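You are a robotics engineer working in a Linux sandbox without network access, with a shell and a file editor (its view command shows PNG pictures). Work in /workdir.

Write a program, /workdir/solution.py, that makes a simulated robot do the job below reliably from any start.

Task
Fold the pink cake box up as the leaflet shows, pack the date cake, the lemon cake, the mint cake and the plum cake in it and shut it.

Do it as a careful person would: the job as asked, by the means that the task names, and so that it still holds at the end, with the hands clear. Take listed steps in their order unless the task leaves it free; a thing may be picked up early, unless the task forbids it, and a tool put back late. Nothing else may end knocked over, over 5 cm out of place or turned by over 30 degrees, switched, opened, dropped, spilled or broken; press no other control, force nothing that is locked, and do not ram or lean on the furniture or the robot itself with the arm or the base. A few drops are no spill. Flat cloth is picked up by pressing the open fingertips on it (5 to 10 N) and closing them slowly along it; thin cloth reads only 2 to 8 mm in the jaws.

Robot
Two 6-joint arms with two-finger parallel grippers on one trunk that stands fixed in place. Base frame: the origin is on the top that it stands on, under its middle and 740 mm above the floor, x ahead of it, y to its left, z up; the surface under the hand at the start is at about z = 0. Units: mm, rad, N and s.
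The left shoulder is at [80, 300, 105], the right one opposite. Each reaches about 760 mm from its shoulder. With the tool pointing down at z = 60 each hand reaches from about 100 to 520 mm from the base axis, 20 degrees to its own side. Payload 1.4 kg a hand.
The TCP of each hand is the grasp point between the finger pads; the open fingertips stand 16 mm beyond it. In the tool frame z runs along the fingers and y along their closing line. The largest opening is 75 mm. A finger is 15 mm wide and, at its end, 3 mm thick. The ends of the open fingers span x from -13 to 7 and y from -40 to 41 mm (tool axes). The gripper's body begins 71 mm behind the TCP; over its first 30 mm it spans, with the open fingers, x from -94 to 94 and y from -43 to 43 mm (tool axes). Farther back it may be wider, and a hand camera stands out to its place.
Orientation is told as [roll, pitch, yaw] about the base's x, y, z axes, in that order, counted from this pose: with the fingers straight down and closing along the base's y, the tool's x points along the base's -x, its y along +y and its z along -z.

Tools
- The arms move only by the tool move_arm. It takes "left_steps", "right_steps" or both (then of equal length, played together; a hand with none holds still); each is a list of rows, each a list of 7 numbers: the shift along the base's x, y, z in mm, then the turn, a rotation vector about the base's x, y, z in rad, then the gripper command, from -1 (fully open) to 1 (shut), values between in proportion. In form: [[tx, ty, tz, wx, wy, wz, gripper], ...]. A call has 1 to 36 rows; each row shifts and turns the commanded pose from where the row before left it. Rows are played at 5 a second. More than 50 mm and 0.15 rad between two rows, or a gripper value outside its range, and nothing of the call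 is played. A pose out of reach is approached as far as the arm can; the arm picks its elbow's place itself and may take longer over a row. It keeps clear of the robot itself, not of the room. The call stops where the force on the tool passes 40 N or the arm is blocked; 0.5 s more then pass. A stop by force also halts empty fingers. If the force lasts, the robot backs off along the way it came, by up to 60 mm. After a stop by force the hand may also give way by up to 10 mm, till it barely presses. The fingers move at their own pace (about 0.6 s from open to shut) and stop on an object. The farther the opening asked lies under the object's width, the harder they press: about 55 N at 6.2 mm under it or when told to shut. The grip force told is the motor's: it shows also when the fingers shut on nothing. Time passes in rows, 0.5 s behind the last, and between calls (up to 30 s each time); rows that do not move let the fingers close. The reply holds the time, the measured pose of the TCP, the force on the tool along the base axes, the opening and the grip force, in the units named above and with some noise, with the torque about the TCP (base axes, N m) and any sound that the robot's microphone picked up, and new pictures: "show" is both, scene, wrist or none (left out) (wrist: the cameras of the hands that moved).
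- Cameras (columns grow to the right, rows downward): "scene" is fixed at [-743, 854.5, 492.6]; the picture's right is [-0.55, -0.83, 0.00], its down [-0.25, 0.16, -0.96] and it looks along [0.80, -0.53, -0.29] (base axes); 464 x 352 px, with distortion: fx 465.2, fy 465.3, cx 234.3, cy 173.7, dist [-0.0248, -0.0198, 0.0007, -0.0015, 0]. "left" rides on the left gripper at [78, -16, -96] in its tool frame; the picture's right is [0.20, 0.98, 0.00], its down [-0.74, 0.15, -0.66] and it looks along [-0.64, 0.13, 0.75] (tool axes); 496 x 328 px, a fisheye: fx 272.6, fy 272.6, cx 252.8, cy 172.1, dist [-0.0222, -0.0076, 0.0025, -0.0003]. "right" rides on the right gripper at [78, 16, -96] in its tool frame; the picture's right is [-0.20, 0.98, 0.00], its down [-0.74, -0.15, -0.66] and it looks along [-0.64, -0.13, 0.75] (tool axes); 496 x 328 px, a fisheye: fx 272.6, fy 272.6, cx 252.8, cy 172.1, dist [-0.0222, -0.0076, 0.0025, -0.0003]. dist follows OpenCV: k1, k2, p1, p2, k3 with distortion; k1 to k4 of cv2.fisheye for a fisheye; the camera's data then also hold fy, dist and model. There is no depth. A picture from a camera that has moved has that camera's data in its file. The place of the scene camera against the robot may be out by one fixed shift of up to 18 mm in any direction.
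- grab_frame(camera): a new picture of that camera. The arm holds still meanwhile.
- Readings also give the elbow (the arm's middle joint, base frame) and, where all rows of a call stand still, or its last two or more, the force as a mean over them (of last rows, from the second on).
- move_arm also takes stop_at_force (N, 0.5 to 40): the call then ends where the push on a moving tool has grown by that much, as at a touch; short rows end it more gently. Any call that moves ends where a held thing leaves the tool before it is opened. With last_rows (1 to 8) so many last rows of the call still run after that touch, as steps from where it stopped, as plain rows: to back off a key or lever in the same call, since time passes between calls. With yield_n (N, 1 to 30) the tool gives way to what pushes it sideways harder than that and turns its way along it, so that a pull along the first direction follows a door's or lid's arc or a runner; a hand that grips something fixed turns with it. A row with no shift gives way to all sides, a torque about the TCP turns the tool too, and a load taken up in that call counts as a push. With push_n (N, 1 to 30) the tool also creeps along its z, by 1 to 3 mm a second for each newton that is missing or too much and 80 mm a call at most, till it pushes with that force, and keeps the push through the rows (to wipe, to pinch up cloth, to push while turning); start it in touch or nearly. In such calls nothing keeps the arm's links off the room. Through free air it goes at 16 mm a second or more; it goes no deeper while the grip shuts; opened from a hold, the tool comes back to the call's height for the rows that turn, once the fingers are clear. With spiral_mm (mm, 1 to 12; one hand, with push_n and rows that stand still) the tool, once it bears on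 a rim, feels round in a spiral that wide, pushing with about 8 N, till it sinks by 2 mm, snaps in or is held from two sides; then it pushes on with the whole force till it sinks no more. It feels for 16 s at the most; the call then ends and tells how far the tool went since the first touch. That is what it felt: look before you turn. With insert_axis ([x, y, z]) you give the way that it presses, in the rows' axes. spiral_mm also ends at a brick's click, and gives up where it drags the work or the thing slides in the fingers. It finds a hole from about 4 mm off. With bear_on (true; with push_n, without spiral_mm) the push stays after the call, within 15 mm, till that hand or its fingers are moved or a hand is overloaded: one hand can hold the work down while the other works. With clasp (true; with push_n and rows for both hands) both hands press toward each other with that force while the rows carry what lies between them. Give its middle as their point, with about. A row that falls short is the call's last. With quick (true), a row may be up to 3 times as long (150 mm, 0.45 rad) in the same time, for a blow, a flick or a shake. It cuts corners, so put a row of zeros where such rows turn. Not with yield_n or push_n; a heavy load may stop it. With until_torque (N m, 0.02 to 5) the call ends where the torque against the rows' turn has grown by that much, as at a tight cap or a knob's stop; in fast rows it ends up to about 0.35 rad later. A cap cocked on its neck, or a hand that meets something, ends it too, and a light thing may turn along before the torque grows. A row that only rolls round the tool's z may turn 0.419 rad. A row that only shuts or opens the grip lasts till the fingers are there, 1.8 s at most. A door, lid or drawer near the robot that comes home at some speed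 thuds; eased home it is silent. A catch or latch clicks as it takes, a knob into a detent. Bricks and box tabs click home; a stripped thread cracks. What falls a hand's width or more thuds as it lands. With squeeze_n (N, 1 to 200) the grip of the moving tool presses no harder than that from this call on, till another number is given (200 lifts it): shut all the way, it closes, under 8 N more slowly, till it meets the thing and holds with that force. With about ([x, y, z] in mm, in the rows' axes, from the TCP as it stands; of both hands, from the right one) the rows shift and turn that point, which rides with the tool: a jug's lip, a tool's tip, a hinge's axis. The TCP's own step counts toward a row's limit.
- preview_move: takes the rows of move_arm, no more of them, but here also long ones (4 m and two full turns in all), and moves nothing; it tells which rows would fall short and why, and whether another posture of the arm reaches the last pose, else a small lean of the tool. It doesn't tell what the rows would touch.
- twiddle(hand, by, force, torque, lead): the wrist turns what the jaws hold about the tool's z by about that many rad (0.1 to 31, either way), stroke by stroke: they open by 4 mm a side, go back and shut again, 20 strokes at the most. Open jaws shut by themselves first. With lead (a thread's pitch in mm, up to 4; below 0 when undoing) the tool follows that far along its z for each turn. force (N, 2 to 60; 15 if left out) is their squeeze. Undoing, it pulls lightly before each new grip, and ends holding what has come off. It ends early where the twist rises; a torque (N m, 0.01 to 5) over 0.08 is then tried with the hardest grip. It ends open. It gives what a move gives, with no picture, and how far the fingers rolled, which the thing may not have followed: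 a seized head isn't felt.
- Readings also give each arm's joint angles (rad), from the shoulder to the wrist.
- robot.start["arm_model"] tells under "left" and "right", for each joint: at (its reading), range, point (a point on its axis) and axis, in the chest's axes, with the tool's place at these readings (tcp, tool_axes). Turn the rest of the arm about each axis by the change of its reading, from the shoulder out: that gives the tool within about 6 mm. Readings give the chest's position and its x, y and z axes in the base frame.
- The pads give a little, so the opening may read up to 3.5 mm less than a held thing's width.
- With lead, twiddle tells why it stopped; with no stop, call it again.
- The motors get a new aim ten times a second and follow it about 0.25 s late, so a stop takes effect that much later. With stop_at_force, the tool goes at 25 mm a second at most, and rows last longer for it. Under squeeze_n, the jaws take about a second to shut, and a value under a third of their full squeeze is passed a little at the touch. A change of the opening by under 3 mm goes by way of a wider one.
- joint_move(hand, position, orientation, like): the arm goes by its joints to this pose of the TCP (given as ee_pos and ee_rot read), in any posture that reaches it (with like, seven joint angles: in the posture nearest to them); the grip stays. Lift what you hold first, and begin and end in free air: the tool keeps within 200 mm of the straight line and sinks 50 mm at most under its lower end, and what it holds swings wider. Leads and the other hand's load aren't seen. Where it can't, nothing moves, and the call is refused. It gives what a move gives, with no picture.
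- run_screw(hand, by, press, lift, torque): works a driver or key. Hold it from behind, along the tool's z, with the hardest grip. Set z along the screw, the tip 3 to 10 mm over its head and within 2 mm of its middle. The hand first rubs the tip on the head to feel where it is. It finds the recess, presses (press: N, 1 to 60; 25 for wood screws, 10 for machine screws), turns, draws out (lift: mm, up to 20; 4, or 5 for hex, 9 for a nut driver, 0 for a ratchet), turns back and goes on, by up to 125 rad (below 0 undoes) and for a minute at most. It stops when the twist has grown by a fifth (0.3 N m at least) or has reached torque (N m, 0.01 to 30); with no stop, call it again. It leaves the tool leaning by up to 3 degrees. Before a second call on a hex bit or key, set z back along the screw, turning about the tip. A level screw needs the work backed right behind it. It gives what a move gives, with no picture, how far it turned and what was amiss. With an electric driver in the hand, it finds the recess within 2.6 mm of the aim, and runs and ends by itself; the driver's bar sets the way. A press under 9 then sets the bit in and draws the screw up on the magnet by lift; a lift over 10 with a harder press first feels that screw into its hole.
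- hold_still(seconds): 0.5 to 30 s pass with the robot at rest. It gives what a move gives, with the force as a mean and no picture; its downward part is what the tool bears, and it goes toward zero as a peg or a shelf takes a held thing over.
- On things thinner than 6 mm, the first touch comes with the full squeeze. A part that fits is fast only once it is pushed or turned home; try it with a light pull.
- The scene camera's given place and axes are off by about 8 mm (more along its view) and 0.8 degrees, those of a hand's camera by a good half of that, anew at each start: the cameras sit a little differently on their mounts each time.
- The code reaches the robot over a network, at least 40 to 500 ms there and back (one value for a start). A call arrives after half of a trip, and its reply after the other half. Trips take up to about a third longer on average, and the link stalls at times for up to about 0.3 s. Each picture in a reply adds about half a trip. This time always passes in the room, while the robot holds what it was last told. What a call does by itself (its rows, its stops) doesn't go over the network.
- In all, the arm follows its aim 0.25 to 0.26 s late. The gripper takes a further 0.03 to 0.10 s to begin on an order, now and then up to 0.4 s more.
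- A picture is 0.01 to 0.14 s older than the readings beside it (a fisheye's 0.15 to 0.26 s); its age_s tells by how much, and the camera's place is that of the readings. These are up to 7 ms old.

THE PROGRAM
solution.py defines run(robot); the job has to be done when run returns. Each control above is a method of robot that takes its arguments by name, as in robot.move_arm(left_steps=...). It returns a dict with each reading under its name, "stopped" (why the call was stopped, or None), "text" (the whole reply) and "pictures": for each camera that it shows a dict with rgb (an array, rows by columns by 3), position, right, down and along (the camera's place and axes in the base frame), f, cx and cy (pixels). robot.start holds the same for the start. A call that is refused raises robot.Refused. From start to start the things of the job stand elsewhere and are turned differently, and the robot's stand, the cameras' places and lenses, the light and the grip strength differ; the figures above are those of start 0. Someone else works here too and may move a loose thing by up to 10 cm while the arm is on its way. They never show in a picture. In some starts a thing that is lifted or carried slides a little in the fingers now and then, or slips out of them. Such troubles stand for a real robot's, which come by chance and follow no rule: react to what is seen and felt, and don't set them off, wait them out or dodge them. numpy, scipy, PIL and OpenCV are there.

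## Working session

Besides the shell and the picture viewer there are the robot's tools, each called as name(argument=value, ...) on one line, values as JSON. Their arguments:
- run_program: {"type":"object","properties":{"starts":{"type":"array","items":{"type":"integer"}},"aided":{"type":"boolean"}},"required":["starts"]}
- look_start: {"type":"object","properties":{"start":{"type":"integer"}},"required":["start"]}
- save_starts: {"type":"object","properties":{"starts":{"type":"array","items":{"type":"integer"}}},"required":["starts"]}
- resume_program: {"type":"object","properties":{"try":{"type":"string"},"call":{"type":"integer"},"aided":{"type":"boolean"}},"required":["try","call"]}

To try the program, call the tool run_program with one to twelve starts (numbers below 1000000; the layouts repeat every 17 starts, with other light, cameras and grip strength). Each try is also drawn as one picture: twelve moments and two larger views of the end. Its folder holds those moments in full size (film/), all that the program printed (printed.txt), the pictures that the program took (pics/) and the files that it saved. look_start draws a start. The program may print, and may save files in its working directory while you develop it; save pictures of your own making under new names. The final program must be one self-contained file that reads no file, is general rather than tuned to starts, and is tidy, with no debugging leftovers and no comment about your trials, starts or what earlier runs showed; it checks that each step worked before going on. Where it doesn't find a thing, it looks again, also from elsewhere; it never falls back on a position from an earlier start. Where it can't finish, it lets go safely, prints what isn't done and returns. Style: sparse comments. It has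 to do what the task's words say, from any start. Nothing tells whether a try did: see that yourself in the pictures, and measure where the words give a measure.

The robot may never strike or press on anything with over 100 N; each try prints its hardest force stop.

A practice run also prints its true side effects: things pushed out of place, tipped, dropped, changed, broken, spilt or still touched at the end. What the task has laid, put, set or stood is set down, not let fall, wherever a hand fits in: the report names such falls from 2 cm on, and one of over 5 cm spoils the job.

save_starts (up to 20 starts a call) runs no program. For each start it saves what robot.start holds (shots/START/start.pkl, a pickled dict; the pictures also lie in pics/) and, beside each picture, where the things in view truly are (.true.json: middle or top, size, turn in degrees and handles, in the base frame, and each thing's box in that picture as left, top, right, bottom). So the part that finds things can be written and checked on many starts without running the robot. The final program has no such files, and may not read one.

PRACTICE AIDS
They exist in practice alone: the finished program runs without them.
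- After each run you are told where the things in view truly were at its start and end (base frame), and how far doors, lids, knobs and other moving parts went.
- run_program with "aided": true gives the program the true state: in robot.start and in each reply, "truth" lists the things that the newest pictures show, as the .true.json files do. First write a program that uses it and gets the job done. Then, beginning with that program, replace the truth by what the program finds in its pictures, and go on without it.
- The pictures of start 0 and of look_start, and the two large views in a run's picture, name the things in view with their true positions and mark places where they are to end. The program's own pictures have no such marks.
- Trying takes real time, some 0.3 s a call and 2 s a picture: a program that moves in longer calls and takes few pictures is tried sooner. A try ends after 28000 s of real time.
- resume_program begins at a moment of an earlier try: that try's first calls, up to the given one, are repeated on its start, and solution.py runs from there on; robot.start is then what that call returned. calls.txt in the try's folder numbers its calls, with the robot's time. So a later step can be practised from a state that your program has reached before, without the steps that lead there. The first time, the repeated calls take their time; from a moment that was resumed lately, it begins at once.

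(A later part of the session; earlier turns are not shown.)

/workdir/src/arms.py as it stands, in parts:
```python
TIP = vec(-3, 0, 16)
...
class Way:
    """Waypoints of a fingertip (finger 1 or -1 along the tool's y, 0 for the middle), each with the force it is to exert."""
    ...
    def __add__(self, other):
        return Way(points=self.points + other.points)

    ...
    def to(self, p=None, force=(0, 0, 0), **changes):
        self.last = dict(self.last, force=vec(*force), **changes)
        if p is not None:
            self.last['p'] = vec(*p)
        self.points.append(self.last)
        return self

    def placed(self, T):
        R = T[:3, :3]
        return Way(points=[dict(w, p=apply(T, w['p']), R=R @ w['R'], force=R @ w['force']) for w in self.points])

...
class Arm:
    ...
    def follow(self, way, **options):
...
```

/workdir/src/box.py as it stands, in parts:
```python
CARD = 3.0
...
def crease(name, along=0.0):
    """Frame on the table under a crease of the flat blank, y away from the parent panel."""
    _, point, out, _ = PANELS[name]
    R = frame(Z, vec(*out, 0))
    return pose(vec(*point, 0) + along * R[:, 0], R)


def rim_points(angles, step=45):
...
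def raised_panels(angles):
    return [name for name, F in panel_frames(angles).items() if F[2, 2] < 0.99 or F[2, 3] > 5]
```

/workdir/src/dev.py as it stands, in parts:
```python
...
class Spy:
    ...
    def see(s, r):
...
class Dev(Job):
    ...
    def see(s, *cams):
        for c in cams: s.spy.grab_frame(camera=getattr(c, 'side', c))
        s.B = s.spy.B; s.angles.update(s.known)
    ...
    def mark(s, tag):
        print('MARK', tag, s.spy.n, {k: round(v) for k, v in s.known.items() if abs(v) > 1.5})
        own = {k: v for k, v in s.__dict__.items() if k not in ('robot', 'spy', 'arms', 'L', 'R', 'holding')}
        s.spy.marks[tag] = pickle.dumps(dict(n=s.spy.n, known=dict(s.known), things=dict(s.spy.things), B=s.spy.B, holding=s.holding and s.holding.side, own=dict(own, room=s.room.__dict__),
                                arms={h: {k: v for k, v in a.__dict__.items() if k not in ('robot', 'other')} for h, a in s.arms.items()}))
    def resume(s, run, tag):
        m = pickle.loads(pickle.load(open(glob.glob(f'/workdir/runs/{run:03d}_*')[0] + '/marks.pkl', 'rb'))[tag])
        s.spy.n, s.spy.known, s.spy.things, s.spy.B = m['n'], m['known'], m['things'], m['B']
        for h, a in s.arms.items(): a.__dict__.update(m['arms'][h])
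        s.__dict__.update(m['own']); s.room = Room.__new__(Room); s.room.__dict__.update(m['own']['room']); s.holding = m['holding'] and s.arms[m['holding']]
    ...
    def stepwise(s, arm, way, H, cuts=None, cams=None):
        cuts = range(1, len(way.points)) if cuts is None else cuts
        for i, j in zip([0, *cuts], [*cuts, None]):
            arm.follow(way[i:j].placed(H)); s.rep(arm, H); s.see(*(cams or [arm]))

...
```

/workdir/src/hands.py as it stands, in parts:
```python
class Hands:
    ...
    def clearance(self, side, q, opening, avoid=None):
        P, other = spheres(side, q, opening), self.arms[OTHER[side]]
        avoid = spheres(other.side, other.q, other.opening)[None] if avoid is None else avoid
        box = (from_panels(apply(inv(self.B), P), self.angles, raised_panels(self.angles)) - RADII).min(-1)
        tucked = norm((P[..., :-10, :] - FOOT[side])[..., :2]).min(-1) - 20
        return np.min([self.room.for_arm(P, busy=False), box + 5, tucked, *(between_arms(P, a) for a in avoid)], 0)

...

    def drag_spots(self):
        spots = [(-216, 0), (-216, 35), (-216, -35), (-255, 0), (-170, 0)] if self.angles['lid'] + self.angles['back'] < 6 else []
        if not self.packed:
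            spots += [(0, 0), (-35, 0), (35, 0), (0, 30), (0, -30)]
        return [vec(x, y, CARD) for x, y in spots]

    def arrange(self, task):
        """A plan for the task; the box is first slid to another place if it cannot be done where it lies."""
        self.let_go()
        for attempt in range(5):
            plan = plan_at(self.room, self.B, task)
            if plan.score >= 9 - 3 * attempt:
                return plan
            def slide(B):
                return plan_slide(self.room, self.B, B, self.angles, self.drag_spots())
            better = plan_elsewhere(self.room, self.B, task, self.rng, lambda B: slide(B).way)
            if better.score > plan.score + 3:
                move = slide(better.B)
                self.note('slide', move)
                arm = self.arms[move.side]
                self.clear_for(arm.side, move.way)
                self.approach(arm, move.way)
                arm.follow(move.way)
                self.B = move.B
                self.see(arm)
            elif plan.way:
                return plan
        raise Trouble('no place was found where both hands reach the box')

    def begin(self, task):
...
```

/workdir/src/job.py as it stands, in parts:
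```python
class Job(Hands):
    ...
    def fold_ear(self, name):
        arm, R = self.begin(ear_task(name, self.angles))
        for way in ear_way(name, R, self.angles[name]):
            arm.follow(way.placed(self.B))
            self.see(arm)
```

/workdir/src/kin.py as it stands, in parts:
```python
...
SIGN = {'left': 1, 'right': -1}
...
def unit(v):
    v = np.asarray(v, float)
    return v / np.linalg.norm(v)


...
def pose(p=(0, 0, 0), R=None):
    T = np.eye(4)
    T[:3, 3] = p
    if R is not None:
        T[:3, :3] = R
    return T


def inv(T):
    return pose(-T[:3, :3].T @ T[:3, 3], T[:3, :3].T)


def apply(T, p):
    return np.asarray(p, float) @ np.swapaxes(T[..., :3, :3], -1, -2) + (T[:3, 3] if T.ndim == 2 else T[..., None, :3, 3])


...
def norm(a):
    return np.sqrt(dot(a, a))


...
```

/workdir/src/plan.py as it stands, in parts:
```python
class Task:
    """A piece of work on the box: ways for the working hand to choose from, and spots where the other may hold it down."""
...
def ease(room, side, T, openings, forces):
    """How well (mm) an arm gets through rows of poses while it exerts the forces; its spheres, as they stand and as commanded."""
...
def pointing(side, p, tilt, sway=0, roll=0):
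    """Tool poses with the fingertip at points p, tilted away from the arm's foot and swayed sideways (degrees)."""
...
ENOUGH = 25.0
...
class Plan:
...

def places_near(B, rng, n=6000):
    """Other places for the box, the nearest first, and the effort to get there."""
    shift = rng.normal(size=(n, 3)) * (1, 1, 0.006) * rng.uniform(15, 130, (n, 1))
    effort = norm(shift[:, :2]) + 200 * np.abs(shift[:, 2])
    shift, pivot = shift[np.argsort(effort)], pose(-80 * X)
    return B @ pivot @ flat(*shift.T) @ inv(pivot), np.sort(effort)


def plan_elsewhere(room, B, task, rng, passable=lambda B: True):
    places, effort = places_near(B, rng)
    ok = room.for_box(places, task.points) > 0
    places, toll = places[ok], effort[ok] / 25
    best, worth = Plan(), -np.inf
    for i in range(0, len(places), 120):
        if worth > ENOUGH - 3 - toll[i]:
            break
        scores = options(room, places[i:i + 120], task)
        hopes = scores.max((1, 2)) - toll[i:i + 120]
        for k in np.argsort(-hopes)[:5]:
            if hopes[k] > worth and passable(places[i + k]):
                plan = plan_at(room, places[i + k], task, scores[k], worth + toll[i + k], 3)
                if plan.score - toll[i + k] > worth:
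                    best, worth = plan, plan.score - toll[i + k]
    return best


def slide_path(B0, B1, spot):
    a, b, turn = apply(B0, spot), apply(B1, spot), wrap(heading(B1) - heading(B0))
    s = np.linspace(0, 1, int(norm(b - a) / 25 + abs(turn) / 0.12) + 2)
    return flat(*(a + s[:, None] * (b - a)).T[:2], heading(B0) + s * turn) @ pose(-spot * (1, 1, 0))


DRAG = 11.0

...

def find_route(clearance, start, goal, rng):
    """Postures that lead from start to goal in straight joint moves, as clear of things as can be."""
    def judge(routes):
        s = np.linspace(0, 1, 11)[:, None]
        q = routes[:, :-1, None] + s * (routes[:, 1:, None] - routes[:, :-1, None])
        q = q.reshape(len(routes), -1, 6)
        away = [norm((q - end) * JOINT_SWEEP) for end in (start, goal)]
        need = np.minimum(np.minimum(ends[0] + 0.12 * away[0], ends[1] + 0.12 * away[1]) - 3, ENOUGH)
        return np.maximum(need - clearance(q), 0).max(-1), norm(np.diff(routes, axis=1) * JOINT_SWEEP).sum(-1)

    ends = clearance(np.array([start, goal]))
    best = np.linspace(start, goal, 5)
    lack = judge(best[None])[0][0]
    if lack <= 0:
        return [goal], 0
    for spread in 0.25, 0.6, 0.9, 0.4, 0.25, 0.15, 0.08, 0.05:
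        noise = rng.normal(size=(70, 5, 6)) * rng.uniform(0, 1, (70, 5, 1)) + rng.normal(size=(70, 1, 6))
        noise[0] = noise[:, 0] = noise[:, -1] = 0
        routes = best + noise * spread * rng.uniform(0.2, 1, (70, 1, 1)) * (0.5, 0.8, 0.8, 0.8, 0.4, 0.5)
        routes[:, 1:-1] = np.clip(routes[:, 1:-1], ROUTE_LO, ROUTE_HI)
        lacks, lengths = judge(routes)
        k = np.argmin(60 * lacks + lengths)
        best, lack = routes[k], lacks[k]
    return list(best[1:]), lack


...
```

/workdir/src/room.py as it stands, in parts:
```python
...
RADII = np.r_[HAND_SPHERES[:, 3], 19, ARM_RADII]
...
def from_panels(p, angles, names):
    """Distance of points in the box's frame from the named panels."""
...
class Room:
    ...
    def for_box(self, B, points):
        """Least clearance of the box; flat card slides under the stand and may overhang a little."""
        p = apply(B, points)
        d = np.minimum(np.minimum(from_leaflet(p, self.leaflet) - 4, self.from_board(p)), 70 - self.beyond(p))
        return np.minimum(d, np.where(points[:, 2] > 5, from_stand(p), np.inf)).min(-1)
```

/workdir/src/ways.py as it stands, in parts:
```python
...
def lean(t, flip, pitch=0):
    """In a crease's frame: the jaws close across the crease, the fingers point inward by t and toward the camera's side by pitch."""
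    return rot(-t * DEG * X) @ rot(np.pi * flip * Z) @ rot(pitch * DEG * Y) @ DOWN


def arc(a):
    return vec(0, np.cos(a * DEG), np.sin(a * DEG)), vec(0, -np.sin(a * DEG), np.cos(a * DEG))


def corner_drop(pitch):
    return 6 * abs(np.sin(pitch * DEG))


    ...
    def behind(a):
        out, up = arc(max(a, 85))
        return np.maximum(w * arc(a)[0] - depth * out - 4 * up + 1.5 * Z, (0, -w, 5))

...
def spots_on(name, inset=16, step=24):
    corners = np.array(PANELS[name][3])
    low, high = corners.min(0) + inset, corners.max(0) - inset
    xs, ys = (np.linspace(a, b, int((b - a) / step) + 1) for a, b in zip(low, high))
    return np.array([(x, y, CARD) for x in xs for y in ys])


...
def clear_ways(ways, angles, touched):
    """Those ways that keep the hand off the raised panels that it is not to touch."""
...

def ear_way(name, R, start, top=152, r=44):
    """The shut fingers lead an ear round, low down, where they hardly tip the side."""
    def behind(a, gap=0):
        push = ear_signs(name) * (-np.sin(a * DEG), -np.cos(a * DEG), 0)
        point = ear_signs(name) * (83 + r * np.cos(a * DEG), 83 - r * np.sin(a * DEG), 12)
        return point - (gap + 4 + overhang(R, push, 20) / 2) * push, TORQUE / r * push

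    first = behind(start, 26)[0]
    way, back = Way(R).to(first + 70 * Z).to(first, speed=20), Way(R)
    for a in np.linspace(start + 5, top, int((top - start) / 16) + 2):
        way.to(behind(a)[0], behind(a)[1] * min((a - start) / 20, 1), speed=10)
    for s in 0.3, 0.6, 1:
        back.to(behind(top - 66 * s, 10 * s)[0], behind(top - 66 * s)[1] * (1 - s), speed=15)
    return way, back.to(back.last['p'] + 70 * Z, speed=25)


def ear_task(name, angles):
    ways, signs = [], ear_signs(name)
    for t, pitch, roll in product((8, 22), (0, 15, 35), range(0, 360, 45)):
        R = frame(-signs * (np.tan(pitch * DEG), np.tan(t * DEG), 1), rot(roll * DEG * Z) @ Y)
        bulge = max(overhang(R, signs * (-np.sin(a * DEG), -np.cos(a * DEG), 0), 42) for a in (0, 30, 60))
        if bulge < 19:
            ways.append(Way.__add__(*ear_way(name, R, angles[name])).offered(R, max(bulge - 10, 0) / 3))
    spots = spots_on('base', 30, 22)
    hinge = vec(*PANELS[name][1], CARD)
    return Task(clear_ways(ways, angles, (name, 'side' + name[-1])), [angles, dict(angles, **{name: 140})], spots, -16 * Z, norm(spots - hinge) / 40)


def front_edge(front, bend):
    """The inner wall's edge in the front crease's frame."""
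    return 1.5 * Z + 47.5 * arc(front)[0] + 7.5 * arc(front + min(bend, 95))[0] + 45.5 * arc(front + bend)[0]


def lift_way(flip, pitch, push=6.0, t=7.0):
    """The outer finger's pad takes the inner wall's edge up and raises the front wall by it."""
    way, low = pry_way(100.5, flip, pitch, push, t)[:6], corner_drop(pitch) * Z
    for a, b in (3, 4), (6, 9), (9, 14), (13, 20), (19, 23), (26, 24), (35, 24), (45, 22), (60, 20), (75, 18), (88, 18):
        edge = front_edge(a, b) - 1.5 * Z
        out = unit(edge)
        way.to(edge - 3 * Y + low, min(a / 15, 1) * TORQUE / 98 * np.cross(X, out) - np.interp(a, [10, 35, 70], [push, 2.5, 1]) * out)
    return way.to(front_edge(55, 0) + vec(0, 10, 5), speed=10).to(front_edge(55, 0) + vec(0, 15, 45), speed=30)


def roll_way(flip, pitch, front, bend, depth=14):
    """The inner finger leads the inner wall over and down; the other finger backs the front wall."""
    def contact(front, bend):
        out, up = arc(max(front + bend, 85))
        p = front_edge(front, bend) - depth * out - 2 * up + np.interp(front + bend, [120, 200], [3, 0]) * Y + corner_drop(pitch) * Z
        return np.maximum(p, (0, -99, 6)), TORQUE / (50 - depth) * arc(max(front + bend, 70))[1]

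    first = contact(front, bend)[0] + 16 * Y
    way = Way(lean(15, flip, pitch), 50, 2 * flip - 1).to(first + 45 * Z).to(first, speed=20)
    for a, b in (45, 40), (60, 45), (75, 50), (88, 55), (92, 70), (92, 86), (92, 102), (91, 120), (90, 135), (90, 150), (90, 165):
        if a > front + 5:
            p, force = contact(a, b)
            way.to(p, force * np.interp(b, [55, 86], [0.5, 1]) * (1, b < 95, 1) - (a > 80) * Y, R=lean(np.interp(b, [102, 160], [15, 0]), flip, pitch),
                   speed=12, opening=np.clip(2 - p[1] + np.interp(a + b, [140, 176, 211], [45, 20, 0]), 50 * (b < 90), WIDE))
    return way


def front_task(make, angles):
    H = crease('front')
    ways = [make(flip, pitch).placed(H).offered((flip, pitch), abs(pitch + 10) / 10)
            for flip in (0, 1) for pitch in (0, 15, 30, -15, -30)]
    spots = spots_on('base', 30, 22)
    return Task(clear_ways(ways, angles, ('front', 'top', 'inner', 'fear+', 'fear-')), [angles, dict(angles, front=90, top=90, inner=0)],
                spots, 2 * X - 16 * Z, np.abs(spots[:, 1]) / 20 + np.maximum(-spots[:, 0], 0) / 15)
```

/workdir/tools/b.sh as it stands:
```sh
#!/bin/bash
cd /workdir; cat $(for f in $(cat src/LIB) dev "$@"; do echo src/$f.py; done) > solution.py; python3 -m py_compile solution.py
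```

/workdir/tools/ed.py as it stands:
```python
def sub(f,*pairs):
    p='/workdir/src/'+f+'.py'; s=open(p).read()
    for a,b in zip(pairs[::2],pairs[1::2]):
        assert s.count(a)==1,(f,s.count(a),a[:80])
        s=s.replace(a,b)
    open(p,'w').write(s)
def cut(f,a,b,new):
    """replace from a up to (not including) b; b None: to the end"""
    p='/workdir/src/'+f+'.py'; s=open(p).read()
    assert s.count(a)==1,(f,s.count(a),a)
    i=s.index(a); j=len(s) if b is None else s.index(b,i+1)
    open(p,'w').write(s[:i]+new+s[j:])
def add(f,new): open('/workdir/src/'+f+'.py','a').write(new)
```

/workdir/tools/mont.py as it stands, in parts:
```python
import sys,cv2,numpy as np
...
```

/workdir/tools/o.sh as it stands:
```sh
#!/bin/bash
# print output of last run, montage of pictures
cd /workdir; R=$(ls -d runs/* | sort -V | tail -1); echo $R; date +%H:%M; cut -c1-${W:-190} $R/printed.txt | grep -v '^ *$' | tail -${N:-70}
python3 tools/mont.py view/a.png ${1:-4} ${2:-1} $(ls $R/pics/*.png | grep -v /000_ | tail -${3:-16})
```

```bash
cd /workdir && N=100 W=170 tools/o.sh 4 0.7 20
```

```text
runs/045_start1
00:00
   #0 truth box (317,96,10), side+:66, bear-:85, fear+:80, bear+:83, side-:63
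plan (317,96,10) left (0, -30) 21 hold [-56.5   0.    3. ] [ 0.5  0.2 -0.8]
MARK lift 110 {'fear+': 80, 'side+': 66, 'fear-': 74, 'bear+': 83, 'side-': 63, 'bear-': 85}
   #111  tip [ 0.5 97.1  4.7] err [ 0.5 -0.4  1.7] F [ 1. -8. -4.] o 60.0 g 2.7
   #113  tip [ 0.3 96.6 17.2] err [ 0.3  1.1 -4.5] F [ 1. -7.  1.] o 60.1 g 2.3
   #114 truth inner:2, top:3, front:4
   #115  tip [ 0.5 90.7 38.7] err [ 0.5  3.  -3.9] F [ 0. -6. -0.] o 60.1 g 3.0
   #116 truth inner:8, top:9, front:11
   #117  tip [-4.3 40.4 50. ] err [ -4.3 -33.4 -14.5] F [-0. -1.  0.] o 59.6 g 0.0
   #118 truth front:1, top:-0, inner:-0
   #119  tip [-2.9 29.9 75.2] err [ -2.9 -21.4 -10.2] F [-1. -3. -0.] o 59.6 g 0.0
   #120 truth box (318,96,10)
   #121  tip [-0.9 -6.9 94.2] err [ -0.9 -13.4  -7.6] F [-0. -2. -1.] o 59.6 g 0.1
   #123  tip [ -0.7 -27.1  93.6] err [ -0.7 -11.1  -7.8] F [-1. -2. -1.] o 59.6 g 0.1
   #125  tip [  0.3  72.7 126.7] err [ 0.3  0.  -2.1] F [1. 4. 1.] o 59.6 g 0.1
   #127  tip [ 1.2 95.8  4.8] err [ 1.2 -1.7  1.8] F [  2. -10.  -3.] o 60.2 g 3.7
   #129  tip [ 0.8 95.1 16.8] err [ 0.8 -0.3 -4.9] F [ 1. -8.  1.] o 60.2 g 3.7
   #130 truth inner:2, top:3, front:4
   #131  tip [ 0.7 89.  39.1] err [ 0.7  1.2 -3.5] F [ 2. -6. -0.] o 60.2 g 3.4
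   #132 truth inner:10, top:11, front:10
   #133  tip [ 0.5 78.9 59.4] err [ 0.5  5.1 -5.1] F [ 0. -7. -2.] o 60.0 g 2.3
   #134 truth inner:12, top:14, front:21
   #135  tip [ 1.  55.4 84.5] err [ 1.   4.1 -0.9] F [-1. -5. -2.] o 59.8 g 1.1
   #136 truth inner:11, top:12, front:43
   #137  tip [ 2.3  6.8 97.9] err [ 2.3  0.3 -3.9] F [-1. -3. -1.] o 59.7 g 0.4
   #138 truth inner:7, top:8, front:79, fear+:85, fear-:84
   #139  tip [  1.9 -15.5  97.4] err [ 1.9  0.4 -4. ] F [-0. -4. -1.] o 59.7 g 0.7
   #140 truth front:94, fear+:98, fear-:98
   #141  tip [  0.2  72.3 127.6] err [ 0.2 -0.3 -1.2] F [0. 4. 2.] o 59.6 g 0.1
   #142 truth inner:1, top:1, front:46, fear+:81, fear-:74
MARK lifted 142 {'fear+': 81, 'front': 46, 'side+': 66, 'fear-': 74, 'bear+': 82, 'side-': 63, 'bear-': 85}
slide (285,110,24) left None 27 
   #147 truth box (289,104,13), front:42
slide (272,109,20) left None 26 
   #151 truth box (279,105,14)
slide (268,101,18) left None 26 
   #154 truth box (269,98,14)
plan (269,98,14) left (0, -30) 7 hold [11.3 -0.   3. ] [ 0.2  0.4 -0.9]
   #159 truth box (269,99,14)
MARK roll 159 {'fear+': 81, 'front': 42, 'side+': 66, 'fear-': 74, 'bear+': 82, 'side-': 63, 'bear-': 84}
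   #160  tip [  2.5 -19.5  78.2] err [2.5 6.6 1.2] F [ 1. -5. -4.] o 71.0 g 0.1
   #161 truth top:13, inner:9, front:101, fear-:118, fear+:122, side+:65
   #162  tip [  6.8 -25.3  68.8] err [ 6.8 11.4  2.9] F [ 1. -5. -4.] o 70.8 g 0.0
   #163 truth front:109, side-:62, fear-:146, fear+:150, side+:63
   #164  tip [  8.5 -18.5  58.2] err [ 8.5 21.2  2.9] F [ 1. -6. -4.] o 60.6 g 0.0
   #165 truth top:5, front:111, inner:2, side-:60, fear-:148, side+:60
   #166  tip [  8.7 -20.4  56.4] err [ 8.7 19.5 11. ] F [ 0. -5. -9.] o 51.4 g 0.0
   #167 truth top:4, front:114, side-:57, fear-:152, fear+:152, side+:57
   #168  tip [  9.2 -21.6  55.5] err [ 9.2 14.7 18.8] F [  2.  -3. -13.] o 38.4 g 0.1
   #169 truth front:116, side-:54, fear-:156, fear+:156, side+:54
   #170  tip [  8.9 -23.6  54.2] err [ 8.9  7.6 23.7] F [  4.  -3. -15.] o 33.4 g 0.0
   #171 truth box (270,99,14), front:119, side-:51, fear-:157, fear+:158, side+:51
   #172  tip [  8.9 -25.1  52.3] err [ 8.9 -0.1 27.3] F [  6.  -2. -22.] o 26.6 g 0.3
   #173 truth front:122, side-:48, fear-:160, fear+:160, side+:48
   #174  tip [  9.2 -26.7  51.2] err [ 9.2 -9.1 29.8] F [  6.   2. -23.] o 19.9 g 1.9
   #175 truth front:124, side-:45, side+:45
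   #176  tip [  7.4 -26.1  46.9] err [  7.4 -17.1  30.9] F [  6.   7. -23.] o 10.4 g 3.8
   #177 truth front:126, side-:41, fear-:156, fear+:156, side+:41
   #178  tip [ 5.4  0.3 18.6] err [5.4 9.3 2.6] F [-2. -1. -4.] o 0.0 g 46.2
   #179 truth front:112, inner:4, side-:48, fear+:133, fear-:135, side+:47
MARK rolled 179 {'fear+': 133, 'front': 112, 'top': 5, 'inner': 4, 'side+': 47, 'fear-': 135, 'bear+': 82, 'side-': 48, 'bear-': 84}
```

```bash
cd /workdir && cat > /tmp/e.py <<'E'
exec(open('tools/ed.py').read())
cut('plan','DRAG = 11.0','def find_route','''DRAG = 10.0


def drag_holds(B, side, angles):
    """Tool poses in the box's frame from which it can be slid: jaws on a raised side, or else fingertips on a flat panel."""
    grips = [pose(crease(name, along)[:3, 3] + 27 * Z, crease(name)[:3, :3] @ lean(t, flip, pitch)) @ pose(-TIP)
             for name in ('side+', 'side-') if angles[name] > 55
             for along, (t, pitch), flip in product((0, -35, 35), ((4, 0), (4, -20), (4, 20), (4, -38)), (0, 1))]
    if grips:
        return np.array(grips), True
    spots = apply(B, [(x, y, CARD) for x in (40, 0, -40, -180, -216, -255) for y in (0, 35, -35)])
    return inv(B) @ np.concatenate([pointing(side, spots, tilt) for tilt in (14, 27, 0)]), False


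def plan_slide(room, B0, B1, angles):
    """An arm and its way to slide the box from one place to another."""
    path, best = slide_path(B0, B1, -40 * X), Plan()
    clear = room.for_box(path, rim_points(angles))
    if clear.min() < min(clear[0], 4) - 2:
        return best
    for side in SIGN:
        local, gripped = drag_holds(path[len(path) // 2], side, angles)
        T = np.concatenate([path @ local[:, None], pose(60 * Z) @ path[[0, -1]] @ local[:, None]], 1)
        margin, P = ease(room, side, T, 50, -DRAG * Z * (not gripped))
        others = [name for name in raised_panels(angles) if not (gripped and ('side' in name or 'ear' in name and angles[name] < 20))]
        margin = np.minimum(margin, (from_panels(apply(inv(B0), P[:, 0, 0]), angles, others) - RADII).min(-1) + 4)
        scores = np.minimum(margin, ENOUGH) - 10 * (1 + local[:, 2, 2])
        k = scores.argmax()
        if margin[k] > 3 and scores[k] > best.score:
            tips = T[k, :-2, :3, 3] + T[k, :-2, :3, :3] @ TIP
            way = Way(T[k, 0, :3, :3], 50).to(tips[0] + 60 * Z).to(tips[0] + 15 * Z)
            if gripped:
                way.to(tips[0], speed=10).to(opening=12).to(opening=3, shut=True).to().to()
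                for tip, R in zip(tips, T[k, :, :3, :3]):
                    way.to(tip + 2 * Z, R=R, speed=12)
                way.to(tips[-1]).to().to(opening=50, shut=False).to()
            else:
                pull = 0.6 * DRAG * unit(tips[-1] - tips[0])
                way.to(tips[0], -DRAG * Z, speed=6)
                for tip, R in zip(tips[1:], T[k, 1:, :3, :3]):
                    way.to(tip, pull - DRAG * Z, R=R, speed=12)
                way.to(force=pull - DRAG * Z).to(force=-DRAG * Z).to()
            best = Plan(scores[k], B1, side, way.to(tips[-1] + 60 * Z, speed=30))
    return best


''')
sub('plan',"def places_near(B, rng, n=6000):","def places_near(B, rng, turning, n=6000):","(1, 1, 0.006)","(1, 1, 0.006 * turning)",
"def plan_elsewhere(room, B, task, rng, passable=lambda B: True):\n    places, effort = places_near(B, rng)","def plan_elsewhere(room, B, task, rng, angles):\n    places, effort = places_near(B, rng, max(angles['side+'], angles['side-']) > 55)",
"passable(places[i + k])","plan_slide(room, B, places[i + k], angles).way")
cut('hands','    def drag_spots','    def arrange','')
sub('hands',"""            def slide(B):
                return plan_slide(self.room, self.B, B, self.angles, self.drag_spots())
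""","","lambda B: slide(B).way)","self.angles)","slide(better.B)","plan_slide(self.room, self.B, better.B, self.angles)")
sub('ways',"push=6.0, t=7.0","push=8.0, t=7.0","np.interp(a, [10, 35, 70], [push, 2.5, 1])","np.interp(a, [13, 45, 70], [push, 2.5, 1])",
"def roll_way(",'''def crimp_way(flip, pitch, front, bend, depth=24):
    """The jaws take the inner wall and push the front wall down by it, which breaks the crease between them."""
    low = corner_drop(pitch) * Z - depth * Z
    first = front_edge(front, bend) + 12 * Y + low
    way = Way(lean(0, flip, pitch), 60, 1 - 2 * flip).to(first + 50 * Z).to(first, speed=20)
    way.to(front_edge(66, 20) + low, -2 * Y, speed=10).to(force=-2 * Y, opening=3).to(force=-Y, shut=True).to(force=-Y).to(force=-Y)
    for a, tilt in (55, 2), (42, 4), (28, 7), (14, 10), (4, 12):
        way.to(front_edge(a, 90 + tilt - a) - depth * arc(90 + tilt)[0] + corner_drop(pitch) * Z, -4 * arc(a)[1], R=lean(-tilt, flip, pitch))
    back = Way(lean(0, flip, pitch), 3, 1 - 2 * flip).to(front_edge(20, 70) + low, shut=True, speed=12).to(front_edge(38, 52) + low)
    return way, back.to(finger=0, opening=50, shut=False).to().to(back.last['p'] + 50 * Z, speed=25)


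def roll_way(''',"def ear_way(name, R, start, top=152, r=44):","def ear_way(name, R, start, r=44):",
"    first = behind(start, 26)[0]\n","    first, top = behind(start, 26)[0], 120 if name[0] == 'f' else 152\n","top - 66 * s, 10 * s)[0], behind(top - 66 * s)","top - 70 * s, 10 * s)[0], behind(top - 70 * s)")
E
python3 /tmp/e.py; cat > src/t1.py <<'E'

def main(d):
    d.resume(42, 'sides')
    for name in 'fear+', 'fear-', 'bear+', 'bear-':
        d.fold_ear(name)
    d.mark('ears')
    state = lambda: (d.angles['front'], d.angles['top'] + d.angles['inner'])
    arm, style = d.begin(front_task(lift_way, d.angles))
    for push in 8, 9, 7:
        arm.follow(lift_way(*style, push).placed(d.B @ crease('front'))); d.see(arm)
        if d.angles['front'] > 20: break
    else: return
    d.mark('lifted')
    arm, style = d.begin(front_task(lambda *a: Way.__add__(*crimp_way(*a, *state())), d.angles))
    H = d.B @ crease('front')
    a, b = crimp_way(*style, *state())
    d.stepwise(arm, a, H, [3, 7, 9]); d.spy.hold_still(seconds=4); d.stepwise(arm, b, H, [])
    d.mark('crimped')
    arm, style = d.begin(front_task(lambda *a: roll_way(*a, *state()), d.angles)); d.mark('roll')
    H = d.B @ crease('front')
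    way = roll_way(*style, *state()).to(opening=10, p=(0, -9, 16)).to(shut=True)
    n = len(way.points)
    d.stepwise(arm, way, H, range(n - 9, n))
    d.mark('rolled')
E
tools/b.sh t1
```

```text
(no output)
```

resume_program(try="042_start1", call=54, aided=true)

```text
start 1: the program ran to its end; ended at 458 s after 113 calls; force stops 0; side effects: cake box is still touched; cake box inner is still touched; picture: runs/046_start1/film.png
truly, at the start (base frame, mm): pink cake box middle [316.0, 192.0, 2.0], turned 103.0 degrees; date cake middle [674.0, 112.0, 20.0], turned 104.0 degrees; pink cake box inside top [314.0, 192.0, 3.0], turned 103.0 degrees; lemon cake middle [659.0, 201.0, 20.0], turned 100.0 degrees; mint cake middle [570.0, 185.0, 20.0], turned 104.0 degrees; plum cake middle [585.0, 97.0, 20.0], turned 92.0 degrees; pink cake box right front ear middle [402.0, 320.0, 2.0], turned to -0.0 degrees (shut 90.0, open 0.0); pink cake box front wall middle [424.0, 217.0, 2.0], turned to -0.0 degrees (shut 90.0, open 0.0); pink cake box wall top middle [451.0, 223.0, 2.0], turned to -0.0 degrees (shut 90.0, open 0.0); pink cake box inner wall middle [477.0, 230.0, 2.0], turned to 0.0 degrees (shut 90.0, open 0.0); pink cake box right side middle [292.0, 295.0, 2.0], turned to 0.0 degrees (shut 90.0, open 0.0); pink cake box left front ear middle [449.0, 115.0, 2.0], turned to -0.0 degrees (shut 90.0, open 0.0); pink cake box right back ear middle [185.0, 270.0, 2.0], turned to 0.0 degrees (shut 90.0, open 0.0); pink cake box left side middle [340.0, 89.0, 2.0], turned to 0.0 degrees (shut 90.0, open 0.0); cake box leaflet middle [601.0, -169.0, 133.0], turned 166.0 degrees; pink cake box back wall middle [208.0, 167.0, 2.0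], turned to -0.0 degrees (shut 90.0, open 0.0)
truly, at the end (base frame, mm): pink cake box middle [252.0, 142.0, 2.0], turned 106.0 degrees; date cake middle [675.0, 112.0, 20.0], turned 104.0 degrees; pink cake box inside top [250.0, 141.0, 3.0], turned 106.0 degrees; lemon cake middle [659.0, 200.0, 20.0], turned 100.0 degrees; mint cake middle [571.0, 185.0, 20.0], turned 104.0 degrees; plum cake middle [586.0, 96.0, 20.0], turned 92.0 degrees; pink cake box inner wall middle [361.0, 173.0, 23.0], turned to -1.9 degrees (shut 90.0, open 0.0); pink cake box front wall middle [359.0, 172.0, 1.0], turned to -0.2 degrees (shut 90.0, open 0.0); pink cake box right front ear middle [320.0, 225.0, 33.0], turned to 80.4 degrees (shut 90.0, open 0.0); pink cake box wall top middle [379.0, 178.0, 4.0], turned to 136.1 degrees (shut 90.0, open 0.0); pink cake box left side middle [276.0, 56.0, 24.0], turned to 70.2 degrees (shut 90.0, open 0.0); pink cake box left front ear middle [354.0, 106.0, 34.0], turned to 80.4 degrees (shut 90.0, open 0.0); pink cake box left back ear middle [190.0, 58.0, 33.0], turned to 92.0 degrees (shut 90.0, open 0.0); pink cake box back wall middle [145.0, 112.0, 2.0], turned to 0.2 degrees (shut 90.0, open 0.0); pink cake box right side middle [228.0, 227.0, 25.0], turned to 72.5 degrees (shut 90.0, open 0.0); pink cake box lid middle [44.0, 83.0, 2.0], turned to -0.3 degrees (shut 90.0, open 0.0)
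truly, parts that move: pink cake box right front ear turns from 90 (shut) to 0 (open) degrees: -0 at the start, -0 to 136.4 on the way, 80.4 at the end; pink cake box front wall turns from 90 (shut) to 0 (open) degrees: -0 at the start, -0.2 to 60.1 on the way, -0.2 at the end; pink cake box wall top turns from 90 (shut) to 0 (open) degrees: -0 at the start, -0.5 to 140.8 on the way, 136.1 at the end; pink cake box inner wall turns from 90 (shut) to 0 (open) degrees: 0 at the start, -1.9 to 12.8 on the way, -1.9 at the end; pink cake box right side turns from 90 (shut) to 0 (open) degrees: 0 at the start, 0 to 82.3 on the way, 72.5 at the end; pink cake box left front ear turns from 90 (shut) to 0 (open) degrees: -0 at the start, -0.1 to 153.3 on the way, 80.4 at the end; pink cake box right back ear turns from 90 (shut) to 0 (open) degrees: 0 at the start, 0 to 100.3 on the way, 52.2 at the end; pink cake box left side turns from 90 (shut) to 0 (open) degrees: 0 at the start, 0 to 132.6 on the way, 70.2 at the end
```

```bash
cd /workdir && N=100 W=170 tools/o.sh 4 0.7 16
```

```text
runs/046_start1
00:09
   #0 truth box (288,150,13), side-:77, side+:73
plan (288,150,13) left (array([-0. , -0.1, -1. ]), array([-0.7, -0.7,  0.1])) 25 hold [-56.5  51.5   3. ] [ 0.1  0.4 -0.9]
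   #60 truth box (289,149,13)
   #62 truth fear+:136, side+:70
   #64 truth box (289,150,13), fear+:71
slide (259,163,0) left None 25 
   #69 truth box (261,161,0), side+:74
plan (261,161,0) right (array([-0. ,  0.4, -0.9]), array([-1.,  0.,  0.])) 21 hold [-11.3   0.    3. ] [ 0.2 -0.1 -1. ]
   #76 truth fear-:153, side-:68
   #78 truth fear-:80, side-:66
slide (317,148,-5) left None 25 
   #82 truth box (314,146,-5)
plan (314,146,-5) left (array([ 0. , -0.4, -0.9]), array([-0. , -0.9,  0.4])) 22 hold [ 33.9 -51.5   3. ] [ 0.1  0.2 -1. ]
   #89 truth box (331,147,-13), bear+:100, side+:82
   #91 truth box (332,147,-13), bear+:52, side+:72
slide (311,147,-12) left None 25 
   #96 truth box (312,146,-12), side+:74
plan (312,146,-12) right (array([ 0.2,  0.4, -0.9]), array([-0. , -0.9, -0.4])) 25 hold [11.3 51.5  3. ] [ 0.2 -0.1 -1. ]
   #102 truth bear-:172, side-:70
   #104 truth bear-:92
MARK ears 104 {'fear+': 71, 'side+': 74, 'fear-': 80, 'bear+': 52, 'side-': 70, 'bear-': 92}
slide (284,117,-5) left None 25 
   #109 truth box (284,117,-6)
plan (284,117,-6) left (1, 30) 19 hold [-56.5  25.8   3. ] [ 0.5  0.3 -0.8]
   #120 truth side+:70, top:21, front:24
MARK lifted 120 {'fear+': 71, 'front': 24, 'top': 21, 'side+': 70, 'fear-': 80, 'bear+': 52, 'side-': 70, 'bear-': 92}
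plan (284,117,-6) left (0, -15) 24 hold [-56.5  25.8   3. ] [ 0.1  0.2 -1. ]
   #127  tip [-3.1 20.1 72.1] err [-3.1 -3.  -3.2] F [-1. -4. -0.] o 60.2 g 1.0
   #128 truth box (285,117,-6), inner:5, top:34, front:60, fear+:76, side+:69
   #129  tip [-3.5 24.5 75.3] err [-3.5  1.4 -0. ] F [1. 2. 1.] o 2.1 g 60.0
   #130 truth inner:3, top:28
   #131  tip [-3.1 40.5 61.2] err [-3.1  7.2 -2.5] F [-1. -1. -3.] o 2.1 g 59.5
   #132 truth inner:12, top:49, front:34, fear+:71
   #133  tip [-2.5 43.9 33.8] err [-2.5  2.2 -1.1] F [-2. -3. -5.] o 2.1 g 60.2
   #134 truth top:89, front:0
   #136  tip [ -3.2  38.7 111. ] err [-3.2  1.3 -0.3] F [2. 3. 1.] o 50.2 g 0.1
   #137 truth inner:2, top:51, front:19
MARK crimped 137 {'fear+': 71, 'front': 19, 'top': 51, 'side+': 68, 'fear-': 80, 'bear+': 52, 'side-': 70, 'bear-': 92}
slide (253,142,17) left None 25 
   #142 truth box (252,142,16), side+:74, front:16
plan (252,142,16) left (0, -30) 23 hold [-11.3  -0.    3. ] [ 0.1  0.2 -1. ]
MARK roll 147 {'fear+': 71, 'front': 16, 'top': 51, 'side+': 74, 'fear-': 80, 'bear+': 52, 'side-': 70, 'bear-': 92}
   #148  tip [ -2.8 -26.8  75.3] err [-2.8 -0.7 -1.8] F [-0. -3. -1.] o 71.5 g 0.8
   #149 truth inner:3, top:68, front:24, side+:72
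   #150  tip [ -1.4 -31.   64.2] err [-1.4  5.7 -1.7] F [ 0. -3. -2.] o 71.6 g 0.4
   #151 truth top:78, front:22
   #152  tip [ -1.1 -22.5  51.4] err [-1.1 17.3 -4. ] F [ 1. -6. -4.] o 60.8 g 1.6
   #153 truth inner:6, front:14, top:93
   #154  tip [ -1.2 -20.3  42.8] err [-1.2 19.6 -2.5] F [-0. -4. -3.] o 52.0 g 1.1
   #155 truth inner:7, front:10, fear+:77, top:112
   #156  tip [ -0.5 -14.8  35.5] err [-0.5 21.5 -1.2] F [-0. -5. -4.] o 38.3 g 1.8
   #157 truth front:14, top:128, fear+:90, fear-:90
   #158  tip [  0.6 -11.3  32.5] err [ 0.6 19.9  2. ] F [ 1. -5. -3.] o 33.5 g 2.0
   #159 truth top:131, fear+:93, fear-:93
   #160  tip [ 1.2 -6.5 28.9] err [ 1.2 18.5  3.9] F [-0. -4. -3.] o 26.9 g 1.3
   #161 truth front:12, top:136, fear+:94, fear-:94
   #162  tip [ 2.  -2.2 27.3] err [ 2.  15.4  5.8] F [ 1. -4. -3.] o 20.2 g 1.5
   #163 truth inner:6, front:9, top:140, fear+:93, fear-:93
   #164  tip [ 2.1  3.7 27.8] err [ 2.1 12.7 11.8] F [  4.   3. -10.] o 12.3 g 20.9
   #165 truth inner:4, front:-0, fear+:86, fear-:86
   #166  tip [ 2.3  9.5 34.3] err [ 2.3 18.5 18.3] F [  6.   3. -15.] o 8.0 g 42.1
   #167 truth inner:-2, fear+:80, top:136, fear-:80
MARK rolled 167 {'fear+': 80, 'top': 136, 'inner': -2, 'side+': 72, 'fear-': 80, 'bear+': 52, 'side-': 70, 'bear-': 92}
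```

```bash
cd /workdir && cat > /tmp/e.py <<'E'
exec(open('tools/ed.py').read())
cut('ways','def crimp_way(','def roll_way','''def crimp_way(flip, pitch, front, bend, depth=24):
    """The jaws take the inner wall, draw the front wall upright by it, then bend it over, which breaks the crease between them."""
    def carry(way, steps):
        for a, tilt, push in steps:
            p = front_edge(a, 90 + tilt - a) - depth * arc(90 + tilt)[0] + corner_drop(pitch) * Z
            way.to(p, push * arc(a)[1], R=lean(-tilt, flip, pitch), shut=True, speed=12)
        return way

    low, finger = corner_drop(pitch) * Z - depth * Z, 1 - 2 * flip
    first, upright = np.maximum(front_edge(front, bend) + 12 * Y + low, 5), front + 0.7 * (88 - front - bend)
    way = Way(lean(0, flip, pitch), 60, finger).to(first + 50 * Z).to(first, speed=20)
    way.to(front_edge(upright, 88 - upright) + low, -2 * Y, speed=10).to(force=-2 * Y, opening=3)
    return (carry(way, [(upright, 0, 1)] * 3 + [(80, 8, 2), (95, 20, 3)]),
            carry(Way(None, 3, finger), [(75, 22, 0), (55, 26, -3), (38, 30, -5)]),
            carry(Way(None, 3, finger), [(48, 0, 0)]).to(finger=0, opening=50, shut=False).to().to(front_edge(48, 42) + 25 * Z, speed=25))


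''')
sub('ways',"""    spots = spots_on('base', 30, 22)
    return Task(clear_ways(ways, angles, ('front',""","""    spots = np.vstack([spots_on('base', 30, 22), spots_on('lid', 30, 30)])
    return Task(clear_ways(ways, angles, ('front',""","np.maximum(-spots[:, 0], 0) / 15","np.clip(-spots[:, 0], 0, 90) / 15",
"""    return Task(clear_ways(ways, angles, (name, 'side' + name[-1])), [angles, dict(angles, **{name: 140})], spots,""","""    spots = spots[norm(spots - hinge) < 165]
    return Task(clear_ways(ways, angles, (name, 'side' + name[-1])), [angles, dict(angles, **{name: 140})], spots,""")
E
python3 /tmp/e.py; cat > src/t1.py <<'E'

def main(d):
    d.resume(46, 'lifted')
    state = lambda: (d.angles['front'], d.angles['top'] + d.angles['inner'])
    arm, style = d.begin(front_task(lambda *a: sum(crimp_way(*a, *state()), Way()), d.angles))
    H = d.B @ crease('front')
    for way in crimp_way(*style, *state()):
        d.stepwise(arm, way, H, []); d.spy.hold_still(seconds=4)
    d.mark('crimped')
    arm, style = d.begin(front_task(lambda *a: roll_way(*a, *state()), d.angles)); d.mark('roll')
    H = d.B @ crease('front')
    way = roll_way(*style, *state()).to(opening=10, p=(0, -9, 16)).to(shut=True)
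    n = len(way.points)
    d.stepwise(arm, way, H, range(n - 10, n))
    d.mark('rolled')
E
tools/b.sh t1
```

```text
(no output)
```

resume_program(try="046_start1", call=120, aided=true)

```text
start 1: the program ran to its end; ended at 464 s after 46 calls; force stops 0; side effects: cake box is still touched; cake box inner is still touched; picture: runs/047_start1/film.png
truly, at the start (base frame, mm): pink cake box middle [316.0, 192.0, 2.0], turned 103.0 degrees; date cake middle [674.0, 112.0, 20.0], turned 104.0 degrees; pink cake box inside top [314.0, 192.0, 3.0], turned 103.0 degrees; lemon cake middle [659.0, 201.0, 20.0], turned 100.0 degrees; mint cake middle [570.0, 185.0, 20.0], turned 104.0 degrees; plum cake middle [585.0, 97.0, 20.0], turned 92.0 degrees; pink cake box right front ear middle [402.0, 320.0, 2.0], turned to -0.0 degrees (shut 90.0, open 0.0); pink cake box front wall middle [424.0, 217.0, 2.0], turned to -0.0 degrees (shut 90.0, open 0.0); pink cake box wall top middle [451.0, 223.0, 2.0], turned to -0.0 degrees (shut 90.0, open 0.0); pink cake box inner wall middle [477.0, 230.0, 2.0], turned to 0.0 degrees (shut 90.0, open 0.0); pink cake box right side middle [292.0, 295.0, 2.0], turned to 0.0 degrees (shut 90.0, open 0.0); pink cake box left front ear middle [449.0, 115.0, 2.0], turned to -0.0 degrees (shut 90.0, open 0.0); pink cake box right back ear middle [185.0, 270.0, 2.0], turned to 0.0 degrees (shut 90.0, open 0.0); pink cake box left side middle [340.0, 89.0, 2.0], turned to 0.0 degrees (shut 90.0, open 0.0); cake box leaflet middle [601.0, -169.0, 133.0], turned 166.0 degrees; pink cake box back wall middle [208.0, 167.0, 2.0], turned to -0.0 degrees (shut 90.0, open 0.0)
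truly, at the end (base frame, mm): pink cake box middle [255.0, 124.0, 2.0], turned 70.0 degrees; date cake middle [675.0, 112.0, 20.0], turned 104.0 degrees; pink cake box inside top [253.0, 124.0, 3.0], turned 70.0 degrees; lemon cake middle [659.0, 200.0, 20.0], turned 100.0 degrees; mint cake middle [571.0, 185.0, 20.0], turned 104.0 degrees; plum cake middle [586.0, 96.0, 20.0], turned 92.0 degrees; pink cake box inner wall middle [308.0, 104.0, 54.0], turned to 7.5 degrees (shut 90.0, open 0.0); pink cake box right side middle [284.0, 203.0, 25.0], turned to 82.3 degrees (shut 90.0, open 0.0); pink cake box wall top middle [333.0, 95.0, 50.0], turned to 75.7 degrees (shut 90.0, open 0.0); pink cake box front wall middle [336.0, 94.0, 26.0], turned to 90.1 degrees (shut 90.0, open 0.0); pink cake box left front ear middle [297.0, 44.0, 29.0], turned to 123.8 degrees (shut 90.0, open 0.0); pink cake box right front ear middle [339.0, 157.0, 29.0], turned to 122.6 degrees (shut 90.0, open 0.0); pink cake box right back ear middle [183.0, 218.0, 28.0], turned to 52.2 degrees (shut 90.0, open 0.0); pink cake box left side middle [226.0, 44.0, 25.0], turned to 82.1 degrees (shut 90.0, open 0.0); pink cake box back wall middle [151.0, 162.0, 2.0], turned to 0.1 degrees (shut 90.0, open 0.0); pink cake box left back ear middle [158.0, 98.0, 29.0], turned to 92.0 degrees (shut 90.0, open 0.0)
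truly, parts that move: pink cake box right front ear turns from 90 (shut) to 0 (open) degrees: -0 at the start, -0 to 136.4 on the way, 122.6 at the end; pink cake box front wall turns from 90 (shut) to 0 (open) degrees: -0 at the start, -0 to 96.7 on the way, 90.1 at the end; pink cake box wall top turns from 90 (shut) to 0 (open) degrees: -0 at the start, -0.5 to 75.7 on the way, 75.7 at the end; pink cake box inner wall turns from 90 (shut) to 0 (open) degrees: 0 at the start, -0.9 to 13.9 on the way, 7.5 at the end; pink cake box right side turns from 90 (shut) to 0 (open) degrees: 0 at the start, 0 to 82.3 on the way, 82.3 at the end; pink cake box left front ear turns from 90 (shut) to 0 (open) degrees: -0 at the start, -0.1 to 153.3 on the way, 123.8 at the end; pink cake box right back ear turns from 90 (shut) to 0 (open) degrees: 0 at the start, 0 to 100.3 on the way, 52.2 at the end; pink cake box left side turns from 90 (shut) to 0 (open) degrees: 0 at the start, 0 to 82.1 on the way, 82.1 at the end
```

```bash
cd /workdir && N=100 W=170 tools/o.sh 4 0.7 12
```

```text
runs/047_start1
00:17
   #0 truth box (284,117,-6), bear+:52, bear-:92, side+:70, side-:70, top:21, fear+:71, front:24, fear-:80
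plan (284,117,-6) left (0, -15) 24 hold [-165.   -47.5    3. ] [ 0.   0.2 -1. ]
   #127  tip [  2.7 -10.2  79. ] err [2.7 3.8 1.4] F [-4. -5. -1.] o 2.0 g 59.8
   #128 truth box (284,117,-6) tilt 2, inner:-1, front:90, fear+:94, back:2, fear-:94, side+:68
   #130  tip [ 0.1 26.7 56.5] err [ 0.1  3.8 -0.9] F [ 1.  2. -4.] o 2.0 g 60.3
   #131 truth inner:14, top:65, front:42, fear+:71, fear-:80, back:-0
   #133  tip [ -1.9  32.  112.9] err [-1.9  0.2 -1.9] F [1. 4. 2.] o 50.0 g 0.0
   #134 truth inner:1, top:36, front:49
MARK crimped 135 {'fear+': 71, 'front': 49, 'top': 36, 'side+': 68, 'fear-': 80, 'bear+': 52, 'side-': 70, 'bear-': 92}
slide (254,127,-20) left None 25 
   #139 truth box (253,123,-20), side+:74, front:45
plan (253,123,-20) right (1, -30) 23 hold [11.3 51.5  3. ] [ 0.4 -0.2 -0.9]
   #144 truth box (254,123,-20)
MARK roll 144 {'fear+': 72, 'front': 45, 'top': 36, 'side+': 74, 'fear-': 80, 'bear+': 52, 'side-': 70, 'bear-': 92}
   #145  tip [ 1.6 -7.6 79.4] err [ 1.6 -2.  -4. ] F [ 2. -3. -2.] o 50.0 g 0.1
   #146 truth side+:69, top:42, front:84, fear-:92, fear+:92
   #147  tip [  1.6 -27.7  76. ] err [ 1.6 -1.5 -1. ] F [ 2. -4. -2.] o 70.7 g 0.1
   #148 truth side+:72, top:48, inner:4, front:96, fear-:114, fear+:114, side-:73
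   #149  tip [  1.7 -31.4  72.2] err [1.7 5.3 6.3] F [-0. -3. -5.] o 70.7 g 0.0
   #150 truth side+:74, top:54, inner:6, fear-:120, fear+:120, side-:74
   #151  tip [  1.4 -31.3  68.9] err [ 1.4  8.4 13.6] F [-4. -4. -9.] o 60.5 g 0.1
   #152 truth side+:75, top:57, inner:7, fear-:122, fear+:122, side-:75
   #153  tip [  0.9 -31.8  67.2] err [ 0.9  8.1 21.8] F [ -4.  -6. -17.] o 51.4 g 0.1
   #154 truth top:60, side+:77, fear-:124, fear+:124, side-:77
   #155  tip [  0.3 -31.8  66.4] err [ 0.3  4.5 29.7] F [ -6.  -4. -15.] o 38.4 g 0.0
   #156 truth box (255,123,-20), top:62, fear-:125, fear+:125, side-:78
   #157  tip [  0.1 -31.8  65.9] err [ 0.1 -0.6 35.4] F [ -5.  -3. -17.] o 33.4 g 0.0
   #158 truth top:64
   #159  tip [ -0.5 -31.3  65.5] err [-0.5 -6.3 40.4] F [ -7.  -3. -19.] o 27.4 g 0.1
   #160 truth box (255,124,-20), top:65
   #161  tip [ -1.4 -30.3  64.8] err [ -1.4 -12.7  43.3] F [ -7.   0. -18.] o 19.4 g 0.6
   #162 truth side+:80, top:67, side-:80
   #163  tip [ -2.7 -24.1  63.8] err [ -2.7 -15.1  47.8] F [ -8.   4. -19.] o 10.7 g 1.9
   #164 truth side+:81, top:69, side-:81
   #165  tip [ -4.4 -20.   63.3] err [ -4.4 -11.   47.3] F [ -7.   3. -18.] o 0.0 g 46.4
   #166 truth side+:82, top:76, front:90, fear-:124, fear+:123, side-:82
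MARK rolled 166 {'fear+': 123, 'front': 90, 'top': 76, 'inner': 8, 'side+': 82, 'fear-': 124, 'bear+': 52, 'side-': 82, 'bear-': 92}
```

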